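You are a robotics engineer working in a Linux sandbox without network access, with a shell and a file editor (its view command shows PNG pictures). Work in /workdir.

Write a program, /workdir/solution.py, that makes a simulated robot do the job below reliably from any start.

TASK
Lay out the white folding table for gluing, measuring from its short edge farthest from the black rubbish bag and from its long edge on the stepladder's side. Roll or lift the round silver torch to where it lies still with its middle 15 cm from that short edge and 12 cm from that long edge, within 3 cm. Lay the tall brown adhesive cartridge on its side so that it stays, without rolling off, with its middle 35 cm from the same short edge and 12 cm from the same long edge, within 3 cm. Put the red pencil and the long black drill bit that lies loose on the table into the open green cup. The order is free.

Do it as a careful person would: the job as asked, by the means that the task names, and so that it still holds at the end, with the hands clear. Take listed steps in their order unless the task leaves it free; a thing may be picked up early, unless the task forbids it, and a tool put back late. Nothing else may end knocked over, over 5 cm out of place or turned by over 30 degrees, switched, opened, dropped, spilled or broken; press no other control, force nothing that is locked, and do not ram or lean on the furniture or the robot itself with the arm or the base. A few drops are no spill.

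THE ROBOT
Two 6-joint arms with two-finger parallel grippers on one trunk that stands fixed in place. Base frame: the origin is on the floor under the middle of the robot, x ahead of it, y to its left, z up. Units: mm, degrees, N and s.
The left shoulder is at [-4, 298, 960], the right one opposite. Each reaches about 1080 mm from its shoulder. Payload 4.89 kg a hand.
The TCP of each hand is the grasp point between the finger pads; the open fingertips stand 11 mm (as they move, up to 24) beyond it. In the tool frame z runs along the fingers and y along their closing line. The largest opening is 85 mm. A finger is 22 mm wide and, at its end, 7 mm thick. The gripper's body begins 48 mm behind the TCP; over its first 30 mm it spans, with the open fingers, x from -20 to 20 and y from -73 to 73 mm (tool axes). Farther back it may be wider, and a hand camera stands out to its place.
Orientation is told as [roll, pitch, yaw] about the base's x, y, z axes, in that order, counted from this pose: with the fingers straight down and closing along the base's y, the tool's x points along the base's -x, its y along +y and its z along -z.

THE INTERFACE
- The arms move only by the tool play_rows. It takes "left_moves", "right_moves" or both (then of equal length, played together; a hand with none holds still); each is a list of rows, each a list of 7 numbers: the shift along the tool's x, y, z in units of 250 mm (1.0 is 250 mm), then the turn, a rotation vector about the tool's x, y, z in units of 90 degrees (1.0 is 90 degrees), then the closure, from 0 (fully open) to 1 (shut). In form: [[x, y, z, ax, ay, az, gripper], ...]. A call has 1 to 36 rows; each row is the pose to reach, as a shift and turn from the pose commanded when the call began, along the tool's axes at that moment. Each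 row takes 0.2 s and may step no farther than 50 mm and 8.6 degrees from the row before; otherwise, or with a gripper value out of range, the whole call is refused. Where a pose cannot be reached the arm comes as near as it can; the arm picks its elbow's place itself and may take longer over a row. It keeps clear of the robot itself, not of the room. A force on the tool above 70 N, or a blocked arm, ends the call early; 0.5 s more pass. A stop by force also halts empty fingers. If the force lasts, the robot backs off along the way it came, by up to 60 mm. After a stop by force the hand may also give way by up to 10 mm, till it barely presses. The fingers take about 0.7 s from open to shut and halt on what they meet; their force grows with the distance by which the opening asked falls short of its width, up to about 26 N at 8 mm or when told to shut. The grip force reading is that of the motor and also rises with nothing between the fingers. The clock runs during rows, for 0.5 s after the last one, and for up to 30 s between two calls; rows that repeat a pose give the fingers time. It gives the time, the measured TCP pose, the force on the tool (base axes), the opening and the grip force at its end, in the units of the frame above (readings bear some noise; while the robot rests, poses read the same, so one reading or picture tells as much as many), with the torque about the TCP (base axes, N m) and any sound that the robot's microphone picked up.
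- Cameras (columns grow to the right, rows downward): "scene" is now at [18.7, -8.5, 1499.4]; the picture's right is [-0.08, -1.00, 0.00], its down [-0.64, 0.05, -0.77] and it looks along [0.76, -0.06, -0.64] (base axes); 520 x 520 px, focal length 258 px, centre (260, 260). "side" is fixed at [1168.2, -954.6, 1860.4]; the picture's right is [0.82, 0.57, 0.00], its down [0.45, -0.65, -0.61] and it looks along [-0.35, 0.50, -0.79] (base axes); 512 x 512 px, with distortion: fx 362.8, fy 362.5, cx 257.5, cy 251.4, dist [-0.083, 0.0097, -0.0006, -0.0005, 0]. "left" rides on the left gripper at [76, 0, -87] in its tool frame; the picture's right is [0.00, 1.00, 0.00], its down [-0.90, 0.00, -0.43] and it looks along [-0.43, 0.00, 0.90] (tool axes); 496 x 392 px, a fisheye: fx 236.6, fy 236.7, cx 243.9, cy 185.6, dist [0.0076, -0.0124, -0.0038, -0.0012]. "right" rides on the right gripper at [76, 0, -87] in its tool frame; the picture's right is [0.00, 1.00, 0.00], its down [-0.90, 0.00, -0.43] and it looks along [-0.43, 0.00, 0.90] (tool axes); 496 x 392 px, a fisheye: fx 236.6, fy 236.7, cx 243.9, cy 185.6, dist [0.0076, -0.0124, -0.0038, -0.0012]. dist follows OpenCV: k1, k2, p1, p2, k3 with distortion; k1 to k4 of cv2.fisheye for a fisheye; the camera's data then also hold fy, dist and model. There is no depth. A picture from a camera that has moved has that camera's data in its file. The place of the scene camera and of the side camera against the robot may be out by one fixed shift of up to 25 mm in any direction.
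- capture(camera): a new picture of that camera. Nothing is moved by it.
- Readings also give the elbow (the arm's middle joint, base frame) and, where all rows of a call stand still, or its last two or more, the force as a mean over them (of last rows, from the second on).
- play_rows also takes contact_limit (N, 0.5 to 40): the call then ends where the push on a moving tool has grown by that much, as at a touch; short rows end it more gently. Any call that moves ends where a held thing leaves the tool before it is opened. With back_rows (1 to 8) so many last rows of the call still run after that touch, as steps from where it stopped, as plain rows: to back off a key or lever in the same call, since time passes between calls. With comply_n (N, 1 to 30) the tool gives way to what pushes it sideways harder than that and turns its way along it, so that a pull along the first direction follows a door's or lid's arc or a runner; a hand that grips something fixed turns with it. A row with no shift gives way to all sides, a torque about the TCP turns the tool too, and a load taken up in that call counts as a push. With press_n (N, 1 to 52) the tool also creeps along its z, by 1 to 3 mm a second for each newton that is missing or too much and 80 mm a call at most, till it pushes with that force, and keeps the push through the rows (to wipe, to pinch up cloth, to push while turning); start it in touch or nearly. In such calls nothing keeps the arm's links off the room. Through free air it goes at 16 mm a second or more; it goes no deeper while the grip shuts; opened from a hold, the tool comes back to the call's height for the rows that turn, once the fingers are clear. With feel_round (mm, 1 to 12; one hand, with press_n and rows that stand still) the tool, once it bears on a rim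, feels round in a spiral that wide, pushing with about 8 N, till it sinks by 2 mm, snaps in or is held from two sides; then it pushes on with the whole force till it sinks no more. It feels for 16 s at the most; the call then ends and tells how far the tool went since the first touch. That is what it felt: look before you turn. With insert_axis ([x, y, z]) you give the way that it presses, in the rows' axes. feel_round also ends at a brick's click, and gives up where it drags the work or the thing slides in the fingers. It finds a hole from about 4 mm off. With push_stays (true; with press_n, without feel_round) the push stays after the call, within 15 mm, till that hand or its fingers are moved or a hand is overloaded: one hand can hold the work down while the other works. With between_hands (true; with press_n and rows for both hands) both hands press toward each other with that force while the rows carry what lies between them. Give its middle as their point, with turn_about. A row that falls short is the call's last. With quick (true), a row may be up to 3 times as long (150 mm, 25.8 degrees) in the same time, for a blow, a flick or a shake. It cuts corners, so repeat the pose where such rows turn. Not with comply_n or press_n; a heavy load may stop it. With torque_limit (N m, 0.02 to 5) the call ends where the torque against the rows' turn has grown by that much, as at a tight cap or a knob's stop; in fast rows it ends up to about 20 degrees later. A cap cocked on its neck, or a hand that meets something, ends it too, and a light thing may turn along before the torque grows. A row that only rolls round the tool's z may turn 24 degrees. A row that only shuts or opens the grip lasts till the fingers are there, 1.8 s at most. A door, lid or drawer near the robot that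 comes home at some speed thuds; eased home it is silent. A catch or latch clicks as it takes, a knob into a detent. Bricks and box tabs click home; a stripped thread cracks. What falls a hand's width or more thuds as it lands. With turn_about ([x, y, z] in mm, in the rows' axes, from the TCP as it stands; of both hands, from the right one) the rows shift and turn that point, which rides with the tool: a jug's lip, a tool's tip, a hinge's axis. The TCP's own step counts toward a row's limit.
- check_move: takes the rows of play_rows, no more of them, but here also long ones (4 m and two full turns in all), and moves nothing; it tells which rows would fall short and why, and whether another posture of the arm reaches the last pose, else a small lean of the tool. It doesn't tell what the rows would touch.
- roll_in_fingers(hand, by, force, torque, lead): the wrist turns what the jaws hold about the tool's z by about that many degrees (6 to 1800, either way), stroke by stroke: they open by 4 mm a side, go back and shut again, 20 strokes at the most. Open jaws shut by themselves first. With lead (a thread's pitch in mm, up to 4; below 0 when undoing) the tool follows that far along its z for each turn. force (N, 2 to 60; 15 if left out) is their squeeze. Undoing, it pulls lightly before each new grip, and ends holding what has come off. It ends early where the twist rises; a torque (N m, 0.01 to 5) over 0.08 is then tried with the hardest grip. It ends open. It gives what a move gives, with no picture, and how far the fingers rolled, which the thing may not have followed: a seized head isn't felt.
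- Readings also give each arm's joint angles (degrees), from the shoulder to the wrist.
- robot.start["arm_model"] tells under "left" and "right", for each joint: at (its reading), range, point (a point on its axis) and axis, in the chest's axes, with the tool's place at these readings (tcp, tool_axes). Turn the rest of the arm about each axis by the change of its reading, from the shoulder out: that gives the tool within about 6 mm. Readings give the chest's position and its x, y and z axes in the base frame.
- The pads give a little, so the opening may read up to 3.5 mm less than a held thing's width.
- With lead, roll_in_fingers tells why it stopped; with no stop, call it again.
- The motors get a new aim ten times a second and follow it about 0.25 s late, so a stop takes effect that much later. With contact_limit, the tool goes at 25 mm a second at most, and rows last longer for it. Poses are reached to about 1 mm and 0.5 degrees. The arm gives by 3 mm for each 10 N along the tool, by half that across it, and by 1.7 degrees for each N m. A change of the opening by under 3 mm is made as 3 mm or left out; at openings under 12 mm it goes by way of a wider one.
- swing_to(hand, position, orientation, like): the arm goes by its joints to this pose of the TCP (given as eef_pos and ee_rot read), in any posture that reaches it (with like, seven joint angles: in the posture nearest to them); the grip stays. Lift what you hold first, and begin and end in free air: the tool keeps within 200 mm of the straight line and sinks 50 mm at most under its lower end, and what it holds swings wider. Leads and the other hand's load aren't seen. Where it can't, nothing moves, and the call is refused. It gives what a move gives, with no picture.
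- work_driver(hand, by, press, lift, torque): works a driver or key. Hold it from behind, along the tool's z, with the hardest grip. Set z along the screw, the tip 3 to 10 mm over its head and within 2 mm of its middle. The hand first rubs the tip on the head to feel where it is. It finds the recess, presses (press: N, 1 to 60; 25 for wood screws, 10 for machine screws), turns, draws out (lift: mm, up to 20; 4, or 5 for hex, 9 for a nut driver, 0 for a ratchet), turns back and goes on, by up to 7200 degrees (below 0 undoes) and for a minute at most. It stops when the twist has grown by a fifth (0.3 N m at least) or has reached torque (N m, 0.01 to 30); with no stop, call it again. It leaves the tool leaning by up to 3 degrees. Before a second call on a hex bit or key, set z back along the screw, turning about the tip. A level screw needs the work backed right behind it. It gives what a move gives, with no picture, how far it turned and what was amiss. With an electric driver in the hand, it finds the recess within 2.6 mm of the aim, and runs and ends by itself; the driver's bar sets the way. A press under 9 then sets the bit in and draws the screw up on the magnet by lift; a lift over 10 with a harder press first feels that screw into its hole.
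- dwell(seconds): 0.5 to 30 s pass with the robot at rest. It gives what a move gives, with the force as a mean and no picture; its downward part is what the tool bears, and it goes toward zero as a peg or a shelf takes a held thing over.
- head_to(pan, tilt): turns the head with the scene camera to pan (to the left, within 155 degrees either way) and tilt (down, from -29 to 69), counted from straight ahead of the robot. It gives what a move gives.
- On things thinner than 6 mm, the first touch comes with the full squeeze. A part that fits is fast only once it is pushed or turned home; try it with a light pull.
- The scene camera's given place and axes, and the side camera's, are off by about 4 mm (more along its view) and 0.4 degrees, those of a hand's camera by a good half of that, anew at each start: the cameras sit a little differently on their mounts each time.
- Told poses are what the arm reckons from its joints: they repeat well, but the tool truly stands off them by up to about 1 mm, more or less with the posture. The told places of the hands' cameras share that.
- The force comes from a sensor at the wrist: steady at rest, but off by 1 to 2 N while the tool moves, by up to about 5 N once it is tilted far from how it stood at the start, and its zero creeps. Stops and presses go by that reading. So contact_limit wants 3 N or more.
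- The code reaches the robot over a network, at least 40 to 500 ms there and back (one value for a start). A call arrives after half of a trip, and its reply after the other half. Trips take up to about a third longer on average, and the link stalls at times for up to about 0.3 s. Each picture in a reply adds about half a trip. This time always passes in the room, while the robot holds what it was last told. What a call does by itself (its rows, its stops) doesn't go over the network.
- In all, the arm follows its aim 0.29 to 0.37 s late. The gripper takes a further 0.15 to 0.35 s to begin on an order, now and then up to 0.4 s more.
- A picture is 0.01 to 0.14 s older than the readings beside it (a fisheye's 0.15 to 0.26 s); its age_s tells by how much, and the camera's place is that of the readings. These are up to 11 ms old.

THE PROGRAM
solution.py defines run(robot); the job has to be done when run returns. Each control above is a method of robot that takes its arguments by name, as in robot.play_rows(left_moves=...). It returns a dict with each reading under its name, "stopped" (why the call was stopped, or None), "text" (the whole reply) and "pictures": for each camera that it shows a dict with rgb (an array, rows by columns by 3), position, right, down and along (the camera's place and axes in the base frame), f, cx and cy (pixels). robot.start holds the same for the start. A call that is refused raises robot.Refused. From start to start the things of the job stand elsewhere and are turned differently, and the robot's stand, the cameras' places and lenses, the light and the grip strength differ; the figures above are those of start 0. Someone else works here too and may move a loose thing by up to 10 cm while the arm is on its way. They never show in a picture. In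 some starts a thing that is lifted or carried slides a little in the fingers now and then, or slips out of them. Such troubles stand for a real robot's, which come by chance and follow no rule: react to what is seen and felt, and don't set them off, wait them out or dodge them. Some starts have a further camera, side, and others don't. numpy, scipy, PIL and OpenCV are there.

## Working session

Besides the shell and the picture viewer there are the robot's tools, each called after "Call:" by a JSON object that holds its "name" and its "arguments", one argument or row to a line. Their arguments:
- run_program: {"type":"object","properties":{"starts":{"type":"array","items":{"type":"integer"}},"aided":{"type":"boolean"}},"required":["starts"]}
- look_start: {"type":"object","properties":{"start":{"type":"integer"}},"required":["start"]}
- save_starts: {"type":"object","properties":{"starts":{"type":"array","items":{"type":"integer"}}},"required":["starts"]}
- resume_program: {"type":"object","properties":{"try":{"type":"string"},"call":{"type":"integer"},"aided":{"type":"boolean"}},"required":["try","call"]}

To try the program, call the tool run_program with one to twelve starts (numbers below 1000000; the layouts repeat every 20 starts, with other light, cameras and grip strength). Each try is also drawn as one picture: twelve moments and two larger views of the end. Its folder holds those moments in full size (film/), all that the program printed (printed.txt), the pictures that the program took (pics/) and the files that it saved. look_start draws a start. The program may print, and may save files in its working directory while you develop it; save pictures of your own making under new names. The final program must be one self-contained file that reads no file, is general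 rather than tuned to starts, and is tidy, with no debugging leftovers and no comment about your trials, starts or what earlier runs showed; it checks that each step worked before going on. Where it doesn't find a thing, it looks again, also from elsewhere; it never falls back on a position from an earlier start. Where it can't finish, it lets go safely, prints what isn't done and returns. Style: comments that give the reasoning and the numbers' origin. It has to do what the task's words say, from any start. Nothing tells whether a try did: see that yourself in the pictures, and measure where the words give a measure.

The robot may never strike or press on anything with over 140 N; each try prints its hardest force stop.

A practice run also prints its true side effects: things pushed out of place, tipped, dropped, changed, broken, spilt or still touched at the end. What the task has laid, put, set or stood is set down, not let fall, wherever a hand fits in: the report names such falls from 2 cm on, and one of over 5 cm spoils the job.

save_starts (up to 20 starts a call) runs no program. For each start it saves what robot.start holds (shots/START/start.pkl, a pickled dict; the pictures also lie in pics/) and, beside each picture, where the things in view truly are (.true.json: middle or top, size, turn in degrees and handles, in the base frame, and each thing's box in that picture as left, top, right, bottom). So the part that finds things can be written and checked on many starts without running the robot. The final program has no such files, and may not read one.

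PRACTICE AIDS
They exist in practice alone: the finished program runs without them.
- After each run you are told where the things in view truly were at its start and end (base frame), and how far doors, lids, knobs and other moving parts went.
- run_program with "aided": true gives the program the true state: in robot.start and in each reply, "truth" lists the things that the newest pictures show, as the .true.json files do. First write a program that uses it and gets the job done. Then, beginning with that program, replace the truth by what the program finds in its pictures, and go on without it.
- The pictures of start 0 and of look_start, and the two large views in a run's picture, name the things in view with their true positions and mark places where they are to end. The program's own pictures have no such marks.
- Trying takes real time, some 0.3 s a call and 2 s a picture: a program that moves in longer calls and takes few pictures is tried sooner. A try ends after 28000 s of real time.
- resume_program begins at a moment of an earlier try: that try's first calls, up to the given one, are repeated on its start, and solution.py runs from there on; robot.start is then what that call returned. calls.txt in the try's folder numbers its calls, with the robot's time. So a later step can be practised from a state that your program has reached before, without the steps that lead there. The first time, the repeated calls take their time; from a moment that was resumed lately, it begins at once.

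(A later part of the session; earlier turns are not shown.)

```bash
cd /workdir && cat src/a_head.py src/b_things.py src/c_arm.py
```

```text
"""Lay out the folding table for gluing.

The hand cameras survey the table: its edges, the five things of the job and a height map of
everything else. Then each thing is gripped, carried and set down along a path that is checked
against that picture of the table, with a new look before every grip and after every release.
All lengths are in mm, angles in degrees, forces in N; poses are 4 x 4 matrices in the base frame.
"""
import itertools
from collections import namedtuple
from functools import cache, partial

import cv2
import numpy as np
from scipy import ndimage
from scipy.spatial.transform import Rotation

# The table, as measured: height of its top over the floor, width and length.
TOP, TABLE_WIDTH, TABLE_LENGTH = 880.0, 600.0, 1220.0
# Goals from the task: (from the long edge, from the short edge), each good within 30 mm.
GOALS = {"torch": (120.0, 150.0), "cartridge": (120.0, 350.0)}
GOAL_AIM = 16.0      # how far off the goal a thing may be planned, to find room for it
GOAL_CHECK = 22.0    # how far off it may be seen at the end: the rest of the 30 mm is for the camera
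CUP_SHIFT, CUP_TURN = 40.0, 20.0   # the cup may end 50 mm and 30 degrees off; the rest is margin
CROWDED = 60.0       # the cost of a plan that comes within about 6 mm of something
X, Y, Z = np.eye(3)


class Setback(Exception):
    """A step did not go as planned; the table is looked at again and the step tried anew."""


# ---------------------------------------------------------------------------------- geometry

def unit(v):
    return v / np.maximum(np.linalg.norm(v, axis=-1, keepdims=True), 1e-9)


def shift(by):
    """Pose(s) that only shift."""
    by = np.asarray(by, float)
    out = np.tile(np.eye(4), by.shape[:-1] + (1, 1))
    out[..., :3, 3] = by
    return out


def turn(axis, degrees):
    """Pose(s) that only turn about one axis through the origin."""
    angle = np.radians(np.asarray(degrees, float))[..., None, None]
    k = np.zeros((4, 4))
    k[:3, :3] = np.cross(np.eye(3), axis)
    return np.eye(4) + np.sin(angle) * k + (1 - np.cos(angle)) * (k @ k)


def apply(poses, points):
    """Points (n, 3) carried along by pose(s): (..., n, 3)."""
    return points @ np.swapaxes(poses[..., :3, :3], -1, -2) + poses[..., None, :3, 3]


def upright(x, y, z, yaw):
    """Pose(s) at a place, turned about the vertical only."""
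    x, y, z, yaw = np.broadcast_arrays(x, y, z, yaw)
    return shift(np.stack([x, y, z], -1)) @ turn(Z, yaw)


def yaw_of(poses):
    return np.degrees(np.arctan2(poses[..., 1, 0], poses[..., 0, 0]))


def wrap(degrees, period=360.0):
    return (degrees + period / 2) % period - period / 2


def grid(*axes):
    """Every combination of the given values, one flat array for each axis."""
    return [a.ravel() for a in np.meshgrid(*axes, indexing="ij")]


def gap(a, b):
    """Distance and angle between two poses."""
    angle = Rotation.from_matrix(a[:3, :3].T @ b[:3, :3]).magnitude()
    return np.linalg.norm(a[:3, 3] - b[:3, 3]), np.degrees(angle)


def chain(a, b, count, radius):
    """Balls (x, y, z, radius) along a line. Hands and held things are checked as such balls."""
    return np.c_[np.linspace(a, b, count), np.full(count, radius)]


def carry_balls(poses, balls):
    centres = apply(poses, balls[:, :3])
    return np.concatenate([centres, np.broadcast_to(balls[:, 3:], centres.shape[:-1] + (1,))], -1)


DOWN = turn(Y, 180.0)   # the tool's axes with the fingers straight down, as the interface gives them

# ---------------------------------------------------------------------------------- the things

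class Rod:
    """A long round thing. Its frame has the origin at its middle and x along it."""

    def __init__(self, name, parts, rest, thickness):
        self.name = name
        self.parts = parts           # cylinders (from, to, radius) along x
        self.rest = rest             # height of its axis as it lies on the table
        self.thickness = thickness   # what the fingers close on
        self.ends = parts[0][0], parts[-1][1]
        self.pose = None             # None while it is not known where it is
        self.balls = np.concatenate([
            chain(X * (a + r / 2), X * (b - r / 2), int((b - a) / max(r * 0.7, 8)) + 1, r)
            for a, b, r in parts])

    def distance(self, points, pose=None):
        pose = self.pose if pose is None else pose
        offset = points - pose[:3, 3]
        along = offset @ pose[:3, 0]
        off = np.sqrt(np.maximum(np.einsum("...i,...i", offset, offset) - along ** 2, 0))
        return np.minimum.reduce([
            corner_distance(off - r, np.abs(along - (a + b) / 2) - (b - a) / 2) for a, b, r in self.parts])

    bulk_distance = distance

    @property
    def standing(self):
        return self.pose[2, 0] > 0.9


class Cup:
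    """The open square cup. Its frame has the origin under its middle, on the table."""
    name = "cup"
    height, foot, rim, corner, thickness, floor = 110.0, 45.0, 52.5, 10.0, 3.0, 4.0   # as measured

    def __init__(self):
        self.pose = None
        self.balls = np.concatenate([
            np.c_[self.outline(z, 5)[0] - 6 * self.outline(z, 5)[1], np.full(24, 6.0)]
            for z in (6, 25, 45, 75, 104)])

    @classmethod
    def half_width(cls, z):
        return cls.foot + (cls.rim - cls.foot) * np.clip(z / cls.height, 0, 1)

    @classmethod
    @cache
    def outline(cls, z, per_side):
        """Points round the wall's outside at a height, and the outward direction at each."""
        half = cls.half_width(z)
        flat, bulge = half - cls.corner, half - cls.corner * (1 - np.sqrt(0.5))
        points = np.array([(half, t, z) for t in np.linspace(-flat, flat, per_side)] + [(bulge, bulge, z)])
        normals = np.array([X] * per_side + [unit(X + Y)])
        sides = turn(Z, [0, 90, 180, 270])
        return apply(sides, points).reshape(-1, 3), apply(sides, normals).reshape(-1, 3)

    def outside(self, local):
        """How far points of the cup's frame lie outside its wall, seen from above."""
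        flat = self.half_width(local[..., 2]) - self.corner
        return corner_distance(np.abs(local[..., 0]) - flat, np.abs(local[..., 1]) - flat) - self.corner

    def distance(self, points, pose=None):
        pose = self.pose if pose is None else pose
        local = (points - pose[:3, 3]) @ pose[:3, :3]
        wall = np.abs(self.outside(local) + self.thickness / 2) - self.thickness / 2
        return corner_distance(wall, local[..., 2] - self.height)

    def bulk_distance(self, points):
        """Like `distance`, but as if it were solid."""
        local = (points - self.pose[:3, 3]) @ self.pose[:3, :3]
        return corner_distance(self.outside(local), local[..., 2] - self.height)


def corner_distance(a, b):
    """Signed distance to a shape, from the signed distances to two of its faces at right angles."""
    return np.hypot(np.maximum(a, 0), np.maximum(b, 0)) + np.minimum(np.maximum(a, b), 0)


def make_things():
    """The five things, with sizes measured from close pictures. x points to head, nozzle or point."""
    return {thing.name: thing for thing in (
        Rod("torch", [(-83.5, 35, 15), (35, 55, 19), (55, 83.5, 22)], rest=19.0, thickness=29.5),
        Rod("cartridge", [(-142.5, 77, 24), (77, 142.5, 6)], rest=23.5, thickness=46.5),
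        Rod("pencil", [(-72.5, 72.5, 7), (72.5, 88, 4)], rest=3.5, thickness=14.0),
        Rod("bit", [(-60, 60, 4)], rest=4.0, thickness=8.0),
        Cup())}


# ---------------------------------------------------------------------------------- the arms

def knuckle(opening):
    """(y, z) in the tool frame of the joint that carries a pad: it rides on a 57.5 mm link."""
    y = opening / 2 + 7.5
    return y, np.sqrt(57.5 ** 2 - (y - 13.2) ** 2) - 77.5


def fingertip(opening):
    """How far the fingertips stand beyond the TCP: 11 mm when open, 24 mm when shut."""
    return knuckle(opening)[1] + 44.5


def hand_balls(opening):
    """The hand in its tool frame, as measured from pictures of one hand taken by the other."""
    y, z = knuckle(opening)
    lever = (57 + opening * 0.07, -63 - opening * 0.28)   # outer joint of the linkage
    finger = np.concatenate(
        [chain((x, y - 3.5, z + 40), (x, y - 3.5, z + 13), 4, 4.5) for x in (-7, 0, 7)]
        + [chain((x, y + 2, z + 4), (x, y + 17, z - 6), 2, 8) for x in (-6, 6)]
        + [chain((x, y + 18, z - 15), (x, *lever), 4, 8) for x in (-6, 6)]
        + [chain((x, y, z), (x, 18, -70), 4, 7) for x in (-13, 13)]
        + [chain((0, 14, -76), (0, 32, -82), 2, 18)])
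    body = [chain((0, 0, -118), (0, 0, -268), 7, 40),     # gripper's body and wrist
            chain((-42, 0, -92), (-42, 0, -104), 2, 20),  # box on the back
            chain((45, 0, -117), (60, 0, -109), 2, 11),   # camera's strut
            chain((80, -9, -94), (80, 9, -94), 2, 19)]    # camera
    return np.concatenate([finger, finger * (1, -1, 1, 1)] + body)


def signed_angle(axis, a, b):
    """The turn about an axis that takes direction a to direction b."""
    across = np.sum(a * b, -1) - (a @ axis) * (b @ axis)
    return np.degrees(np.arctan2(np.cross(a, b) @ axis, across))


class Arm:
    """One arm: its kinematics from the start's arm model, and its moves."""

    def __init__(self, robot, side):
        self.robot, self.side = robot, side
        model = robot.start["arm_model"][side]
        chest = shift(robot.start["chest position"])
        chest[:3, :3] = np.transpose(robot.start["chest axes"])
        real = [i for i, (low, high) in enumerate(model["range"]) if high > low]
        self.zero, self.limits = np.array(model["at"])[real], np.array(model["range"])[real]
        self.points = apply(chest, np.array(model["point"])[real])
        self.axes = unit(np.array(model["axis"])[real] @ chest[:3, :3].T)
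        self.tool = shift(model["tcp"])
        self.tool[:3, :3] = Rotation.from_matrix(np.transpose(model["tool_axes"])).as_matrix()
        self.tool = chest @ self.tool
        # Where the last two joints' axes meet.
        self.wrist = self.points[5] + self.axes[5] * ((self.points[4] - self.points[5]) @ self.axes[5])
        # Forearm and wrist housings; each housing reaches on by a good half past its joint.
        elbow, first, second = self.points[2:5]
        self.links = {2: chain(elbow, first, 10, 52),
                      3: chain(first + 0.2 * (first - second), second, 5, 45),
                      4: chain(second + 0.25 * (second - self.wrist), self.wrist, 4, 43)}
        self.asked = 85.0   # the opening last asked for
        self.read(robot.start)

    def read(self, reply):
        self.pose = shift(reply[self.side + "_eef_pos"])
        self.pose[:3, :3] = Rotation.from_euler("xyz", reply[self.side + "_ee_rot"], degrees=True).as_matrix()
        self.pose = self.pose @ DOWN
        self.opening = reply[self.side + "_opening"]

    def joint(self, i, change):
        return shift(self.points[i]) @ turn(self.axes[i], change) @ shift(-self.points[i])

    def link_poses(self, angles):
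        return list(itertools.accumulate(
            (self.joint(i, angles[..., i] - self.zero[i]) for i in range(6)), np.matmul))

    def solve(self, poses):
        """Joint angles for tool poses (n, 4, 4) in the start's posture, and the slack: above 0 where well in reach.

        Joints 2 to 4 are parallel, so the angles follow one by one; each is taken out of the
        remaining motion as soon as it is known.
        """
        axes, points = self.axes, self.points
        motion = poses @ np.linalg.inv(self.tool)
        changes = []

        def take(i, change):
            changes.append(change)
            return self.joint(i, -change) @ motion

        def flat(v, axis):
            return v - (v @ axis)[..., None] * axis

        def moved(point):
            return apply(motion, point[None])[:, 0]

        # The wrist always keeps the same distance from the plane in which the arm folds.
        out, out_0 = flat(moved(self.wrist) - points[0], axes[0]), flat(self.wrist - points[0], axes[0])
        sine = np.clip((out_0 @ axes[1]) / np.linalg.norm(out, axis=-1), -1, 1)[:, None]
        hand = np.sign(np.cross(axes[0], out_0) @ axes[1])
        normal = sine * unit(out) + hand * np.sqrt(1 - sine ** 2) * np.cross(axes[0], unit(out))
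        motion = take(0, signed_angle(axes[0], axes[1], normal))
        # The fifth axis is square to both that plane's normal and the tool, which fixes the forearm's end.
        fifth = unit(np.cross(axes[1], motion[:, :3, :3] @ axes[5]))
        fifth *= np.sign(np.cross(axes[1], axes[5]) @ axes[4])
        end = moved(self.wrist) - fifth * ((self.wrist - points[4]) @ axes[4])
        upper, fore = flat(points[2] - points[1], axes[1]), flat(points[4] - points[2], axes[1])
        span = flat(end - points[1], axes[1])
        cosine = (np.sum(span ** 2, -1) - upper @ upper - fore @ fore) / (2 * np.sqrt((upper @ upper) * (fore @ fore)))
        bend = np.degrees(np.arccos(np.clip(cosine, -1, 1))) - signed_angle(axes[2], upper, fore)
        swing = signed_angle(axes[1], upper + apply(turn(axes[2], bend), fore[None])[:, 0], span)
        motion = take(1, swing)
        motion = take(2, bend)
        fifth = np.einsum("nij,nj->ni", turn(axes[1], -swing - bend)[:, :3, :3], fifth)
        motion = take(3, signed_angle(axes[3], axes[4], fifth))
        motion = take(4, signed_angle(axes[4], axes[5], motion[:, :3, :3] @ axes[5]))
        take(5, signed_angle(axes[5], self.tool[:3, 0], motion[:, :3, :3] @ self.tool[:3, 0]))
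        middle = self.limits.mean(1)
        angles = middle + wrap(self.zero + np.stack(changes, -1) - middle)
        # Keep 4 degrees off the stops, and off the straight elbow and wrist, where joints would race.
        # From 144 degrees on, the fifth joint folds the hand against the forearm.
        low, high = self.limits[:, 0] + 4, self.limits[:, 1] - 4
        low[2], low[4], high[4] = 14, 22, 140
        overstretch = 300 * np.maximum(cosine - 1, 0)   # about 1.5 for each mm out of reach
        return angles, np.minimum(angles - low, high - angles).min(-1) - overstretch

    def balls(self, poses, angles, opening):
        """Hand and arm at each pose: (n, balls, 4)."""
        links = self.link_poses(angles)
        return np.concatenate([carry_balls(poses, hand_balls(opening))]
                              + [carry_balls(links[i], balls) for i, balls in self.links.items()], -2)

    def play(self, poses, **options):
        """Runs through the poses, one row each. Returns whether it was stopped on the way."""
        poses = list(poses)
        while poses:
            rows = []
            for pose in poses[:36]:
                step = np.linalg.inv(self.pose) @ pose
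                spin = Rotation.from_matrix(step[:3, :3]).as_rotvec(degrees=True)
                if rows and np.linalg.norm(spin) > 160:   # a rotation vector flips at 180 degrees
                    break
                rows.append([*(step[:3, 3] / 250).tolist(), *(spin / 90).tolist(), 1 - self.asked / 85])
            last, poses = poses[len(rows) - 1], poses[len(rows):]
            try:
                reply = self.robot.play_rows(**{self.side + "_moves": rows}, **options)
            except self.robot.Refused:
                return True
            self.read(reply)
            if reply["stopped"] or gap(self.pose, last)[0] > 15:
                return True
        return False

    def line(self, goal, step, **options):
        """Goes straight to a pose nearby, `step` mm a row. Returns whether it was stopped."""
        distance, angle = gap(self.pose, goal)
        # The last row is repeated, so that the lagging arm is at rest for a picture.
        shares = np.r_[np.linspace(0, 1, int(max(distance / step, angle / 5)) + 2)[1:], 1][:, None]
        spin = Rotation.from_matrix(self.pose[:3, :3].T @ goal[:3, :3]).as_rotvec()
        poses = shift(self.pose[:3, 3] + shares * (goal[:3, 3] - self.pose[:3, 3]))
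        poses[:, :3, :3] = self.pose[:3, :3] @ Rotation.from_rotvec(shares * spin).as_matrix()
        return self.play(poses, **options)

    def grip(self, opening):
        self.asked = float(opening)
        self.play([self.pose] * 3)

    @property
    def holding(self):
        """Whether there is anything between the shut fingers; the thinnest is the cup's wall of 3 mm."""
        return self.opening > 1.4
```

```bash
cd /workdir && cat src/d_view.py src/d_find.py src/e_clutter.py
```

```text
# ---------------------------------------------------------------------------------- pictures

CAMERA, GAZE = np.array([(76.0, 0.0, -87.0), (-0.43, 0.0, 0.9)])   # a hand camera's place and axis in its tool frame


def view_pose(eye, pitch, yaw=0.0):
    """The tool pose that puts the camera at `eye`, with the fingers down and tipped forward by `pitch`."""
    attitude = turn(Z, yaw) @ turn(Y, -pitch) @ DOWN
    return shift(eye - attitude[..., :3, :3] @ CAMERA) @ attitude


def ramp(value, low, high):
    return np.clip((value - low) / (high - low), 0, 1)


def cues_of(rgb):
    """How much each pixel looks like each material, from 0 to 1. In `rgb` the table's white is 1.

    The limits lie between measured values. Red less green, over the brightest channel: 0.5 for
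    the pencil, 0.2 for wood and card. Green less blue: 0.44 for the cartridge's brown bands, 0.25
    for wood and card, 0.6 for lime print. Green less either: 0.15 for the cup.
    """
    top = rgb.max(-1) + 0.02
    red, green, blue = np.moveaxis(rgb, -1, 0) / top
    grey = ramp(np.abs(red - green) + np.abs(green - blue), 0.22, 0.1)
    pale = np.nan_to_num(ramp(top, 0.4, 0.55) * grey)
    nearby = cv2.GaussianBlur(np.nan_to_num(top) * pale, None, 10) / (cv2.GaussianBlur(pale, None, 10) + 1e-3)
    around = cv2.morphologyEx(np.nan_to_num(rgb[..., 1], nan=1), cv2.MORPH_CLOSE,
                              cv2.getStructuringElement(cv2.MORPH_ELLIPSE, (11, 11)))
    return {"red": ramp(red - green - np.abs(green - blue), 0.1, 0.4),
            "brown": ramp(green - blue, 0.26, 0.38) * ramp(red - green, 0.08, 0.16),
            "green": ramp(green - np.maximum(red, blue), 0.03, 0.1) * ramp(green - blue, 0.45, 0.35),
            "wood": ramp(np.minimum(red - green, green - blue), 0.02, 0.1) * ramp(top, 0.68, 0.8),
            "black": ramp(top, 0.8, 0.4) * grey,
            "streak": ramp(1 - rgb[..., 1] / (around + 0.01), 0.08, 0.35),   # thin, and darker than round it
            "white": ramp(top, 0.6, 0.75) * grey,
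            "gleam": 0.5 + (ramp(top - nearby, -0.05, 0.05) - 0.5) * pale}       # brighter than what is pale nearby


class View:
    """One picture of a hand camera."""
    ONE = 220

    def __init__(self, picture, tool, opening):
        self.lens = picture
        self.eye = np.array(picture["position"])
        self.axes = np.array([picture["right"], picture["down"], picture["along"]])
        rgb = picture["rgb"].astype(np.float32)
        # Nothing is seen outside the lens's circle, below the edge of the palm or behind the fingers.
        seen = np.zeros(rgb.shape[:2], np.uint8)
        cv2.circle(seen, (round(picture["cx"]), round(picture["cy"])), round(picture["f"]), 1, -1)
        seen[round(picture["cy"] + picture["f"] / 2):] = 0
        balls = hand_balls(opening)
        balls = carry_balls(tool, balls[balls[:, 2] > -75])
        sizes = picture["f"] * (balls[:, 3] * 1.3 + 1) / np.linalg.norm(balls[:, :3] - self.eye, axis=1)
        for centre, size in zip(self.project(balls[:, :3]), sizes):
            cv2.circle(seen, tuple(np.round(centre).astype(int).tolist()), round(size), 0, -1)
        # The table is the whitest thing in view, which gives the light's strength and cast.
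        palest = rgb.min(-1) * seen
        rgb = cv2.GaussianBlur(rgb, None, 0.6) / rgb[palest >= np.percentile(palest[seen > 0], 88)].mean(0)
        # Many views are kept at once, so they are stored as bytes, with room for colours brighter than the table.
        layers = {**cues_of(np.where(seen[..., None], rgb, np.nan)), "colour": rgb}
        self.layers = {name: np.uint8(np.clip(np.nan_to_num(layer) * self.ONE + 0.5, 0, 255)) for name, layer in layers.items()}
        self.seen = 255 * seen

    def project(self, points):
        """Pixels (column, row) of points, by OpenCV's fisheye model."""
        lens, local = self.lens, ((points - self.eye) @ self.axes.T).astype(np.float32)
        off = np.hypot(local[..., 0], local[..., 1]) + 1e-6
        angle = np.minimum(np.arctan2(off, local[..., 2]), 1.3)
        scale = angle * np.polyval(np.float32([*lens["dist"][::-1], 1]), angle ** 2) / off
        return (local[..., :2] * scale[..., None] * np.float32((lens["f"], lens["fy"]))
                + np.float32((lens["cx"], lens["cy"])))

    def sample(self, layer, points):
        """A cue, or the colour, where points (m, n, 3) appear; NaN where they are out of sight."""
        pixels = self.project(points)
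        values = cv2.remap(self.layers[layer], pixels, None, cv2.INTER_LINEAR) / np.float32(self.ONE)
        values[cv2.remap(self.seen, pixels, None, cv2.INTER_LINEAR) < 255] = np.nan
        return values


# ---------------------------------------------------------------------------------- finding things
# A thing is where its marks agree best with the pictures. Marks are groups of points on and round
# it, each with a cue that should show there (a positive weight) or should not (a negative one);
# of some groups only the best `share` counts. The weights are balanced so that bare table gives 0.

Marks = namedtuple("Marks", "cue weight points share", defaults=(1.0,))
OVERHEAD = 1e4 * (Z - X / 9)   # an eye far above, a little to the robot's side


def both(values):
    return np.r_[values, np.negative(values)]


def on_rod(poses, eye, along, across, radius=0.0):
    """Points along rods and across them as the eye sees them, on the near face if a radius is given."""
    along, across = (a[:, None] for a in grid(along, across))
    centre, axis = poses[:, None, :3, 3], poses[:, None, :3, 0]
    side = unit(np.cross(axis, eye - centre))
    rise = np.sqrt(np.maximum(radius ** 2 - across ** 2, 0))
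    return centre + along * axis + across * side + rise * np.cross(side, axis)


def pencil_marks(poses, eye):
    rod, body, end = partial(on_rod, poses, eye), np.linspace(-66, 66, 14), np.array([1.5, 3, 5, 8])
    return [Marks("red", 3, rod(body, both((2, 4.5)))), Marks("red", -3, rod(body, both((9.5, 12)))),
            Marks("red", 1, rod(both(72.5 - end), (-3, 3))), Marks("red", -1, rod(both(72.5 + end), (-3, 3))),
            Marks("wood", 0.3, rod(75 + end, (-1, 1))), Marks("wood", -0.3, rod(-75 - end, (-1, 1)))]


def bit_marks(poses, eye):
    """The ends weigh much, for they tell it from the table's seam and from other dark lines."""
    rod, body, end = partial(on_rod, poses, eye), np.linspace(-55, 55, 14), np.array([1.5, 3, 5, 8])
    return [Marks("black", 3, rod(body, (-2.5, 0, 2.5))), Marks("black", -3, rod(body, both((6, 8.5)))),
            Marks("black", 1.5, rod(both(60 - end), (-1, 1))), Marks("black", -1.5, rod(both(60 + end), (-2, 2)))]


def sunk_bit_marks(poses, eye):
    """In the cup's shade all is black, and the bit is only a darker streak."""
    rod, body = partial(on_rod, poses, eye), np.linspace(-52, 52, 20)
    return [Marks("streak", 1, rod(body, (-1.5, 1.5))), Marks("streak", -1, rod(body, both((7.5, 10))))]


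def cartridge_marks(poses, eye):
    """A wide brown band toward the nozzle, a narrow one at the base, and white between them.

    Where it stands the narrow band is seen too steeply, and lies in the shade.
    """
    rod, wide, across = partial(on_rod, poses, eye, radius=24), (7, 10, 16, 47, 53, 56), both((6, 14, 19, 21.5))
    if poses[0, 2, 0] > 0.9:
        return [Marks("brown", 4, rod(wide, both((4, 11, 17, 20)))), Marks("brown", -2, rod(wide, both((26, 29, 33)))),
                Marks("brown", -1, rod((-4, 0, 63, 66), across)),
                Marks("white", 1, rod((-40, -25, -10, 65, 72), (-12, 0, 12)), share=0.6)]
    return [Marks("brown", 3, rod(wide, across)), Marks("brown", -2, rod(wide, both((25.5, 28, 32)))),
            Marks("brown", 1.5, rod((-128, -125, -122), across)),
            Marks("brown", -0.5, rod((-128, -122), both((26, 30)))),
            Marks("brown", -1, rod((-136, -114, -2, 1.5, 62, 65), across)),
            Marks("white", 1, rod(np.linspace(-105, -10, 6), (-12, 0, 12)))]


def torch_marks(poses, eye):
    """It gleams along the middle, more widely at the neck, between shaded flanks; in the hand's shadow it is dull.

    Its black switch is near the top, more to one side or the other as the torch is rolled.
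    """
    rod, barrel, head = partial(on_rod, poses, eye), np.linspace(-79, -4, 12), (52, 62, 72, 82)
    lit = 0.15 + 0.85 * ramp(eye[2] - TOP, 130, 190)
    return [Marks("gleam", 2 * lit, rod(barrel, (-2, 2), 14.5)),
            Marks("gleam", -2 * lit, rod(barrel, both((10, 13, 16)), 14.5)),
            Marks("gleam", 1.5 * lit, rod((26, 32, 38, 44), both((2, 6)), 16)),
            Marks("gleam", -lit, rod(head, both((16, 20, 23)), 22)),
            Marks("gleam", -0.5 * lit, rod((-87, -90), (-6, 0, 6))),
            Marks("black", 1.5, rod((3, 7, 11, 15), np.linspace(-12, 12, 9), 15), share=0.3),
            Marks("black", -1.5, rod((-8, -3, 21, 26), both((3, 8)), 15))]


def cup_marks(poses, eye):
    """Its outline is the rim where a wall faces away from the eye, and the foot where one faces it.

    The lowest 5 mm mirror the table and don't look green.
    """
    (rim, outward), (foot, _) = Cup.outline(Cup.height, 7), Cup.outline(5, 7)
    rim, foot, outward = apply(poses, rim), apply(poses, foot), outward @ np.swapaxes(poses[:, :3, :3], 1, 2)
    lean = (Cup.rim - Cup.foot) / Cup.height
    facing = np.sum((outward - lean * Z) * (eye - rim), -1, keepdims=True) > 0
    corners = np.where(facing, foot, rim)
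    sides = np.roll(corners, -1, 1) - corners
    lengths = np.linalg.norm(sides, axis=-1, keepdims=True)
    if eye[2] < TOP + Cup.height:   # from below, the far rim is hidden
        lengths = lengths * (facing | np.roll(facing, -1, 1)) + 1e-6
    ends = np.cumsum(lengths, 1)
    at = ends[:, -1:] * (np.arange(48)[:, None] + 0.5) / 48   # evenly round the outline
    pick = partial(np.take_along_axis, indices=np.sum(at > np.swapaxes(ends, 1, 2), -1, keepdims=True), axis=1)
    edge = pick(corners) + pick(sides) * (1 - (pick(ends) - at) / pick(lengths))
    outward = unit(np.cross(pick(sides), eye - edge))
    return [Marks("green", sign, np.concatenate([edge - outward * sign * by for by in (1.5, 3.5, 7)], 1))
            for sign in (1, -1)]


def table_marks(poses, eye, ends=(-1, 1)):
    """White inside and not outside its front edge and the front halves of its ends, short of the round corners."""
    length, width, by = TABLE_LENGTH / 2, TABLE_WIDTH / 2, np.array([1.5, 4, 8, 14])

    def edges(sign):
        front = grid(sign * by - width, np.linspace(70 - length, length - 70, 24), (0,))
        sides = grid(np.linspace(70 - width, 50, 12), np.outer(ends, length - sign * by).ravel(), (0,))
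        return apply(poses, np.r_[np.stack(front, -1), np.stack(sides, -1)])
    return [Marks("white", sign, edges(sign)) for sign in (1, -1)]


# Each thing's marks, and the agreement that counts as seeing it: under the least that was measured
# for the thing itself, and over the most for anything else on the table.
LOOKS = {"torch": (torch_marks, 0.55), "cartridge": (cartridge_marks, 0.42), "pencil": (pencil_marks, 0.5),
         "bit": (bit_marks, 0.53), "cup": (cup_marks, 0.45)}


def agreement(marks, poses, views):
    """How well the marks at each pose agree with each view, and what part of them it shows: 2 x (views, poses)."""
    agreed, shown = np.zeros((2, len(views), len(poses)))
    for i, view in enumerate(views):
        groups = marks(poses, view.eye)
        total = sum(abs(group.weight) for group in groups)
        for cue, weight, points, share in groups:
            values = (2 * view.sample(cue, points) - 1) * weight / total
            counted = round(share * values.shape[1])
            agreed[i] += np.sort(np.nan_to_num(values))[:, -counted:].mean(-1)
            shown[i] += np.isfinite(values).mean(-1) * abs(weight) / total
    return agreed, shown


def refine(marks, pose, views):
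    """Shifts and turns a pose on the table, in ever smaller steps, while the agreement grows."""
    views = [view for view, shown in zip(views, agreement(marks, pose[None], views)[1]) if shown > 0]
    dx, dy, turned = grid((0, -1, 1), (0, -1, 1), (0,) if pose[2, 0] > 0.99 else (0, -1, 1))   # a standing rod is round
    reach = np.linalg.norm((marks(pose[None], OVERHEAD)[0].points - pose[:3, 3])[..., :2], axis=-1).max()
    for step in (4, 2, 1, 0.5):
        for _ in range(10):
            heading = upright(*pose[:3, 3], yaw_of(pose))
            moves = upright(dx * step, dy * step, 0, np.degrees(turned * step / reach))
            poses = heading @ moves @ np.linalg.inv(heading) @ pose
            best = np.argmax(agreement(marks, poses, views)[0].sum(0))
            pose = poses[best]
            if best == 0:
                break
    return pose


def floor_grid(corners, cell):
    """Points at the table's height, in a square grid that spans the given ones."""
    low, high = np.min(corners, 0), np.max(corners, 0)
    x, y = np.meshgrid(np.arange(low[0], high[0], cell), np.arange(low[1], high[1], cell), indexing="ij")
    return np.stack([x, y, np.full(x.shape, TOP)], -1)


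def laid_flat(views, cue, points):
    """A cue's mean over the views at a grid of points, from -1 to 1; 0 where none shows it."""
    total, count = np.zeros((2, *points.shape[:2]), np.float32)
    for view in views:
        values = 2 * view.sample(cue, points) - 1
        total += np.nan_to_num(values)
        count += np.isfinite(values)
    return total / np.maximum(count, 1)


def candidates(marks, attitudes, height, ground, views, count):
    """The most promising poses anywhere over the grid `ground`.

    The cues are laid onto the plane at `height`, where the thing's parts of that height appear at
    their true place from every view. Then its marks are slid over them in each of the `attitudes`.
    """
    cell, maps = ground[1, 0, 0] - ground[0, 0, 0], {}
    scores = np.zeros((len(attitudes), *ground.shape[:2]), np.float32)
    for score, attitude in zip(scores, attitudes):
        for cue, weight, points, _ in marks(attitude[None], OVERHEAD):
            cells = np.round(points[0, np.abs(points[0, :, 2] - TOP - height) < 32, :2] / cell).astype(int)
            if len(cells):
                if cue not in maps:
                    maps[cue] = laid_flat(views, cue, ground + Z * height)
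                half = np.abs(cells).max(0)
                kernel = np.zeros(2 * half + 1, np.float32)
                np.add.at(kernel, tuple((cells + half).T), weight / points.shape[1])
                score += cv2.filter2D(maps[cue], -1, kernel, borderType=cv2.BORDER_CONSTANT)
    best = scores.max(0)
    peaks = np.argwhere(best == ndimage.maximum_filter(best, round(40 / cell)))
    peaks = peaks[np.argsort(-best[tuple(peaks.T)])[:count]]
    return [shift(ground[i, j] - Z * TOP) @ attitudes[np.argmax(scores[:, i, j])] for i, j in peaks]


def resting_attitudes(thing):
    """The sets of attitudes in which a thing may rest on the table, each with the height of its best marks."""
    if isinstance(thing, Cup):
        return [(upright(0, 0, TOP, np.arange(0, 90, 8)), thing.height)]
    sets = [(upright(0, 0, TOP + thing.rest, np.arange(0, 360, 5)), 1.55 * thing.rest)]
    if thing.name == "cartridge":
        sets.append(((shift(Z * (TOP - thing.ends[0])) @ turn(Y, -90))[None], 176))
    return sets


def locate(thing, views, corners, leniency=1.0, clutter_distance=None):
    """Where the views show a thing on the part of the table that `corners` span, or None."""
    (marks, least), poses, quality = LOOKS[thing.name], [], []
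    for attitudes, height in resting_attitudes(thing):
        found = candidates(marks, attitudes, height, floor_grid(corners, 3), views, 5)
        poses += found + [pose @ turn(Z, 180) for pose in found[:2] if thing.name in ("torch", "pencil")]
    poses = np.array([refine(marks, pose, views) for pose in poses])
    for pose in poses:
        # The best third of the views count, and three at least: in the others it may be hidden.
        agreed, shown = np.squeeze(agreement(marks, pose[None], views), -1)
        quality.append(np.sort(agreed)[-max(np.sum(shown > 0.75) // 3, 3):].mean())
    quality = np.array(quality)
    if clutter_distance is not None:   # the look-alikes are parts of the clutter
        quality -= 0.15 * (np.median(clutter_distance(apply(poses, thing.balls[:, :3])), -1) < 2)
    return poses[np.argmax(quality)] if quality.max() > least * leniency else None


def recheck(thing, views):
    """A thing's pose as the views show it near the one noted, or None if it is not there.

    Views that show under a third of its marks can't tell, and under three quarters only confirm.
    """
    marks, least = LOOKS[thing.name]
    poses = np.stack([thing.pose, refine(marks, thing.pose, views)])
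    agreed, shown = agreement(marks, poses, views)
    telling = shown[:, 0] > 1 / 3
    if telling.any() and (agreed[telling, 1] / shown[telling].max(1)).max() < least:
        return None
    return poses[int(shown.min(1).max(initial=0) > 0.75 or telling.any() and gap(*poses)[0] > 20)]


def leaning_poses(cup, stick):
    """A stick with either end anywhere on the cup's floor, or on the fittings there, leaning on the wall or rim."""
    x, y, z, heading, end = grid(*[np.linspace(-38, 38, 9)] * 2, (8, 28), np.arange(2.5, 360, 5), (0, 1))
    way = turn(Z, heading)[:, :2, 0]
    run = ((cup.rim - 7 - np.stack([x, y], -1) * np.sign(way)) / np.abs(way)).min(-1)
    rise = np.minimum(cup.height - z, np.sqrt(np.maximum(np.ptp(stick.ends) ** 2 - run ** 2, 0)))
    poses = (cup.pose @ upright(x, y, z, heading) @ turn(Y, -np.degrees(np.arctan2(rise, run)))
             @ turn(Z, 180 * end) @ shift(-np.take(stick.ends, end)[:, None] * X))
    return poses[run > 35]


def locate_in_cup(stick, cup, views):
    """Where the views show a stick inside the cup, or None. The limits lie between a full and an empty cup's."""
    if stick.name == "pencil":
        marks, poses, least = pencil_marks, leaning_poses(cup, stick), 0.4
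    else:   # the bit is just short enough to slide down and lie from corner to corner
        heading, skew, aside, z, tilt = grid((45, 135), *[np.arange(-6, 7, 3)] * 2, (12, 22, 32), (-20, 0, 20))
        poses = cup.pose @ upright(0, 0, z, heading + skew) @ shift(aside[:, None] * Y) @ turn(Y, tilt)
        marks, least = sunk_bit_marks, 0.25
    views = sorted(views, key=lambda view: np.linalg.norm(view.eye - cup.pose[:3, 3]))[:3 if stick.name == "pencil" else 1]
    quality = agreement(marks, poses, views)[0].mean(0)
    return poses[np.argmax(quality)] if quality.max() > least else None


def locate_table(views):
    """The pose of the table top's middle, with x pointing away from the robot, or None."""
    ground = floor_grid([(300, -1200), (1500, 1200)], 8)   # all that the arms can reach
    pose = candidates(table_marks, upright(0, 0, TOP, np.arange(-20, 21, 2)), 0, ground, views, 1)[0]
    pose = refine(table_marks, pose, views)
    agreed, shown = agreement(table_marks, pose[None], views)
    return pose if agreed.sum() > 0.4 * max(shown.sum(), 1) else None


def end_away_from_bag(pose, views):
    """1 if it is the table's left end that is farther from the rubbish bag, -1 if the right."""
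    def blackness(end):
        across, along = np.meshgrid(np.arange(-300, 300, 10), end * (TABLE_LENGTH / 2 + np.arange(40, 440, 10)))
        return laid_flat(views, "black", apply(pose, np.stack([across, along, np.full(along.shape, -100)], -1))).mean()
    return min((1, -1), key=blackness)


# ---------------------------------------------------------------------------------- the clutter

def stereo_heights(table, first, second):
    """How high the surface is that the first view shows at each place, by matching it with the second.

    Both views are laid flat onto the table. There a point at height h lies baseline * h / (eye - h)
    apart in the two, along the table. Returns a function that looks the result up for points of one height.
    """
    cell, eye, other = 1.5, table.measure(first.eye), table.measure(second.eye)
    way, baseline = np.sign(other[1] - eye[1]), abs(other[1] - eye[1])
    shifts = 16 * int(baseline * 2.1 / cell / 16 + 1.5)   # up to two thirds of the eye's height
    start = np.array([-60, -480 - shifts * cell])
    across, along = np.meshgrid(np.arange(start[0], 840, cell), np.arange(start[1], 520, cell), indexing="ij")
    flat = [view.sample("colour", table.point(across, eye[1] + way * along)) for view in (first, second)]
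    matcher = cv2.StereoSGBM_create(-8, shifts, 3, P1=120, P2=1000, disp12MaxDiff=1, preFilterCap=31, uniquenessRatio=8,
                                    speckleWindowSize=40, speckleRange=2, mode=cv2.STEREO_SGBM_MODE_SGBM_3WAY)
    apart = matcher.compute(*(np.clip(np.nan_to_num(image) * 230, 0, 255).astype(np.uint8) for image in flat)) / 16
    palest = flat[0].min(-1)
    heights = np.where((apart > -8) & np.isfinite(palest), eye[2] * apart / (baseline / cell + apart), np.nan)
    # Bare table has nothing to match, but is known by being plain and white.
    smooth = cv2.GaussianBlur(np.nan_to_num(palest), None, 1.2)
    detail = cv2.dilate(np.abs(smooth - cv2.GaussianBlur(smooth, None, 3)), np.ones((3, 3)))
    white = (palest > 0.62) & (flat[0].max(-1) - palest < 0.08)
    heights[white & (detail < 0.007)] = 0
    heights = heights.astype(np.float32)

    def look_up(across, along, height):
        spread = eye[2] / (eye[2] - height)
        rows, columns = (across - eye[0]) * spread + eye[0] - start[0], (along - eye[1]) * spread * way - start[1]
        return cv2.remap(heights, np.float32(columns / cell), np.float32(rows / cell), cv2.INTER_NEAREST, borderValue=np.nan)
    return look_up


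def clutter_heights(scene, rows):
    """A height map of all on the table that is not part of the job, from rows of views along it.

    Each pair of neighbouring views votes on each point in space: it shows a surface there, or it
    sees past it. A place is as high as the highest point that the votes find to be a surface.
    """
    table, across, along = scene.table, scene.across, scene.along
    levels = np.r_[np.arange(12, 60, 4), np.arange(60, 272, 8)]   # below 12 mm, print can't be told from things
    surface, past = np.zeros((2, len(levels), *across.shape), np.uint8)
    for row in rows:
        for first, second in [*zip(row, row[1:]), *zip(row[2:], row)]:
            look_up = stereo_heights(table, first, second)
            for i, level in enumerate(levels):
                above = (look_up(across, along, level) - level) / (3 + level / 20)
                surface[i] += np.abs(above) <= 1
                past[i] += above < -1
    heights, on_table = np.zeros(across.shape, int), table.inset(table.point(across, along)) > 6
    for i, level in enumerate(levels):
        solid = on_table & (surface[i] >= 3) & (surface[i] > past[i] / (3 if level < 60 else 2))
        # Matching smears things out by up to 12 mm, and more near the camera; that goes with the job's own things.
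        for thing in scene.things.values():
            if thing.pose is not None:
                solid[solid] = thing.bulk_distance(table.point(across[solid], along[solid], level)) > 12 + 18 * ramp(level, 150, 250)
        heights[solid] = level
    heights = ndimage.median_filter(heights, 3)
    # Thin wood is too low for the matching, but shows by its colour.
    wood = laid_flat([view for row in rows for view in row], "wood", table.point(across, along, 5)) > 0.2
    wood = ndimage.binary_opening(wood, np.ones((4, 4)))
    heights[ndimage.binary_dilation(wood, iterations=4) & (heights <= 20)] = 0
    # Clear plastic shows only at its rims and contents, so gaps of up to 36 mm are closed and low things
    # taken as 28 mm high. What is low and under 24 mm wide even then is a false match along a shadow.
    patches, _ = ndimage.label(heights)
    heights[np.bincount(patches.ravel())[patches] < 30] = 0
    low = ndimage.binary_opening(ndimage.binary_closing(heights > 0, np.ones((9, 9))), np.ones((6, 6)))
    return np.maximum.reduce([ndimage.grey_opening(heights * (low | (heights > 40)), 3), 28 * low, 10 * wood])
```

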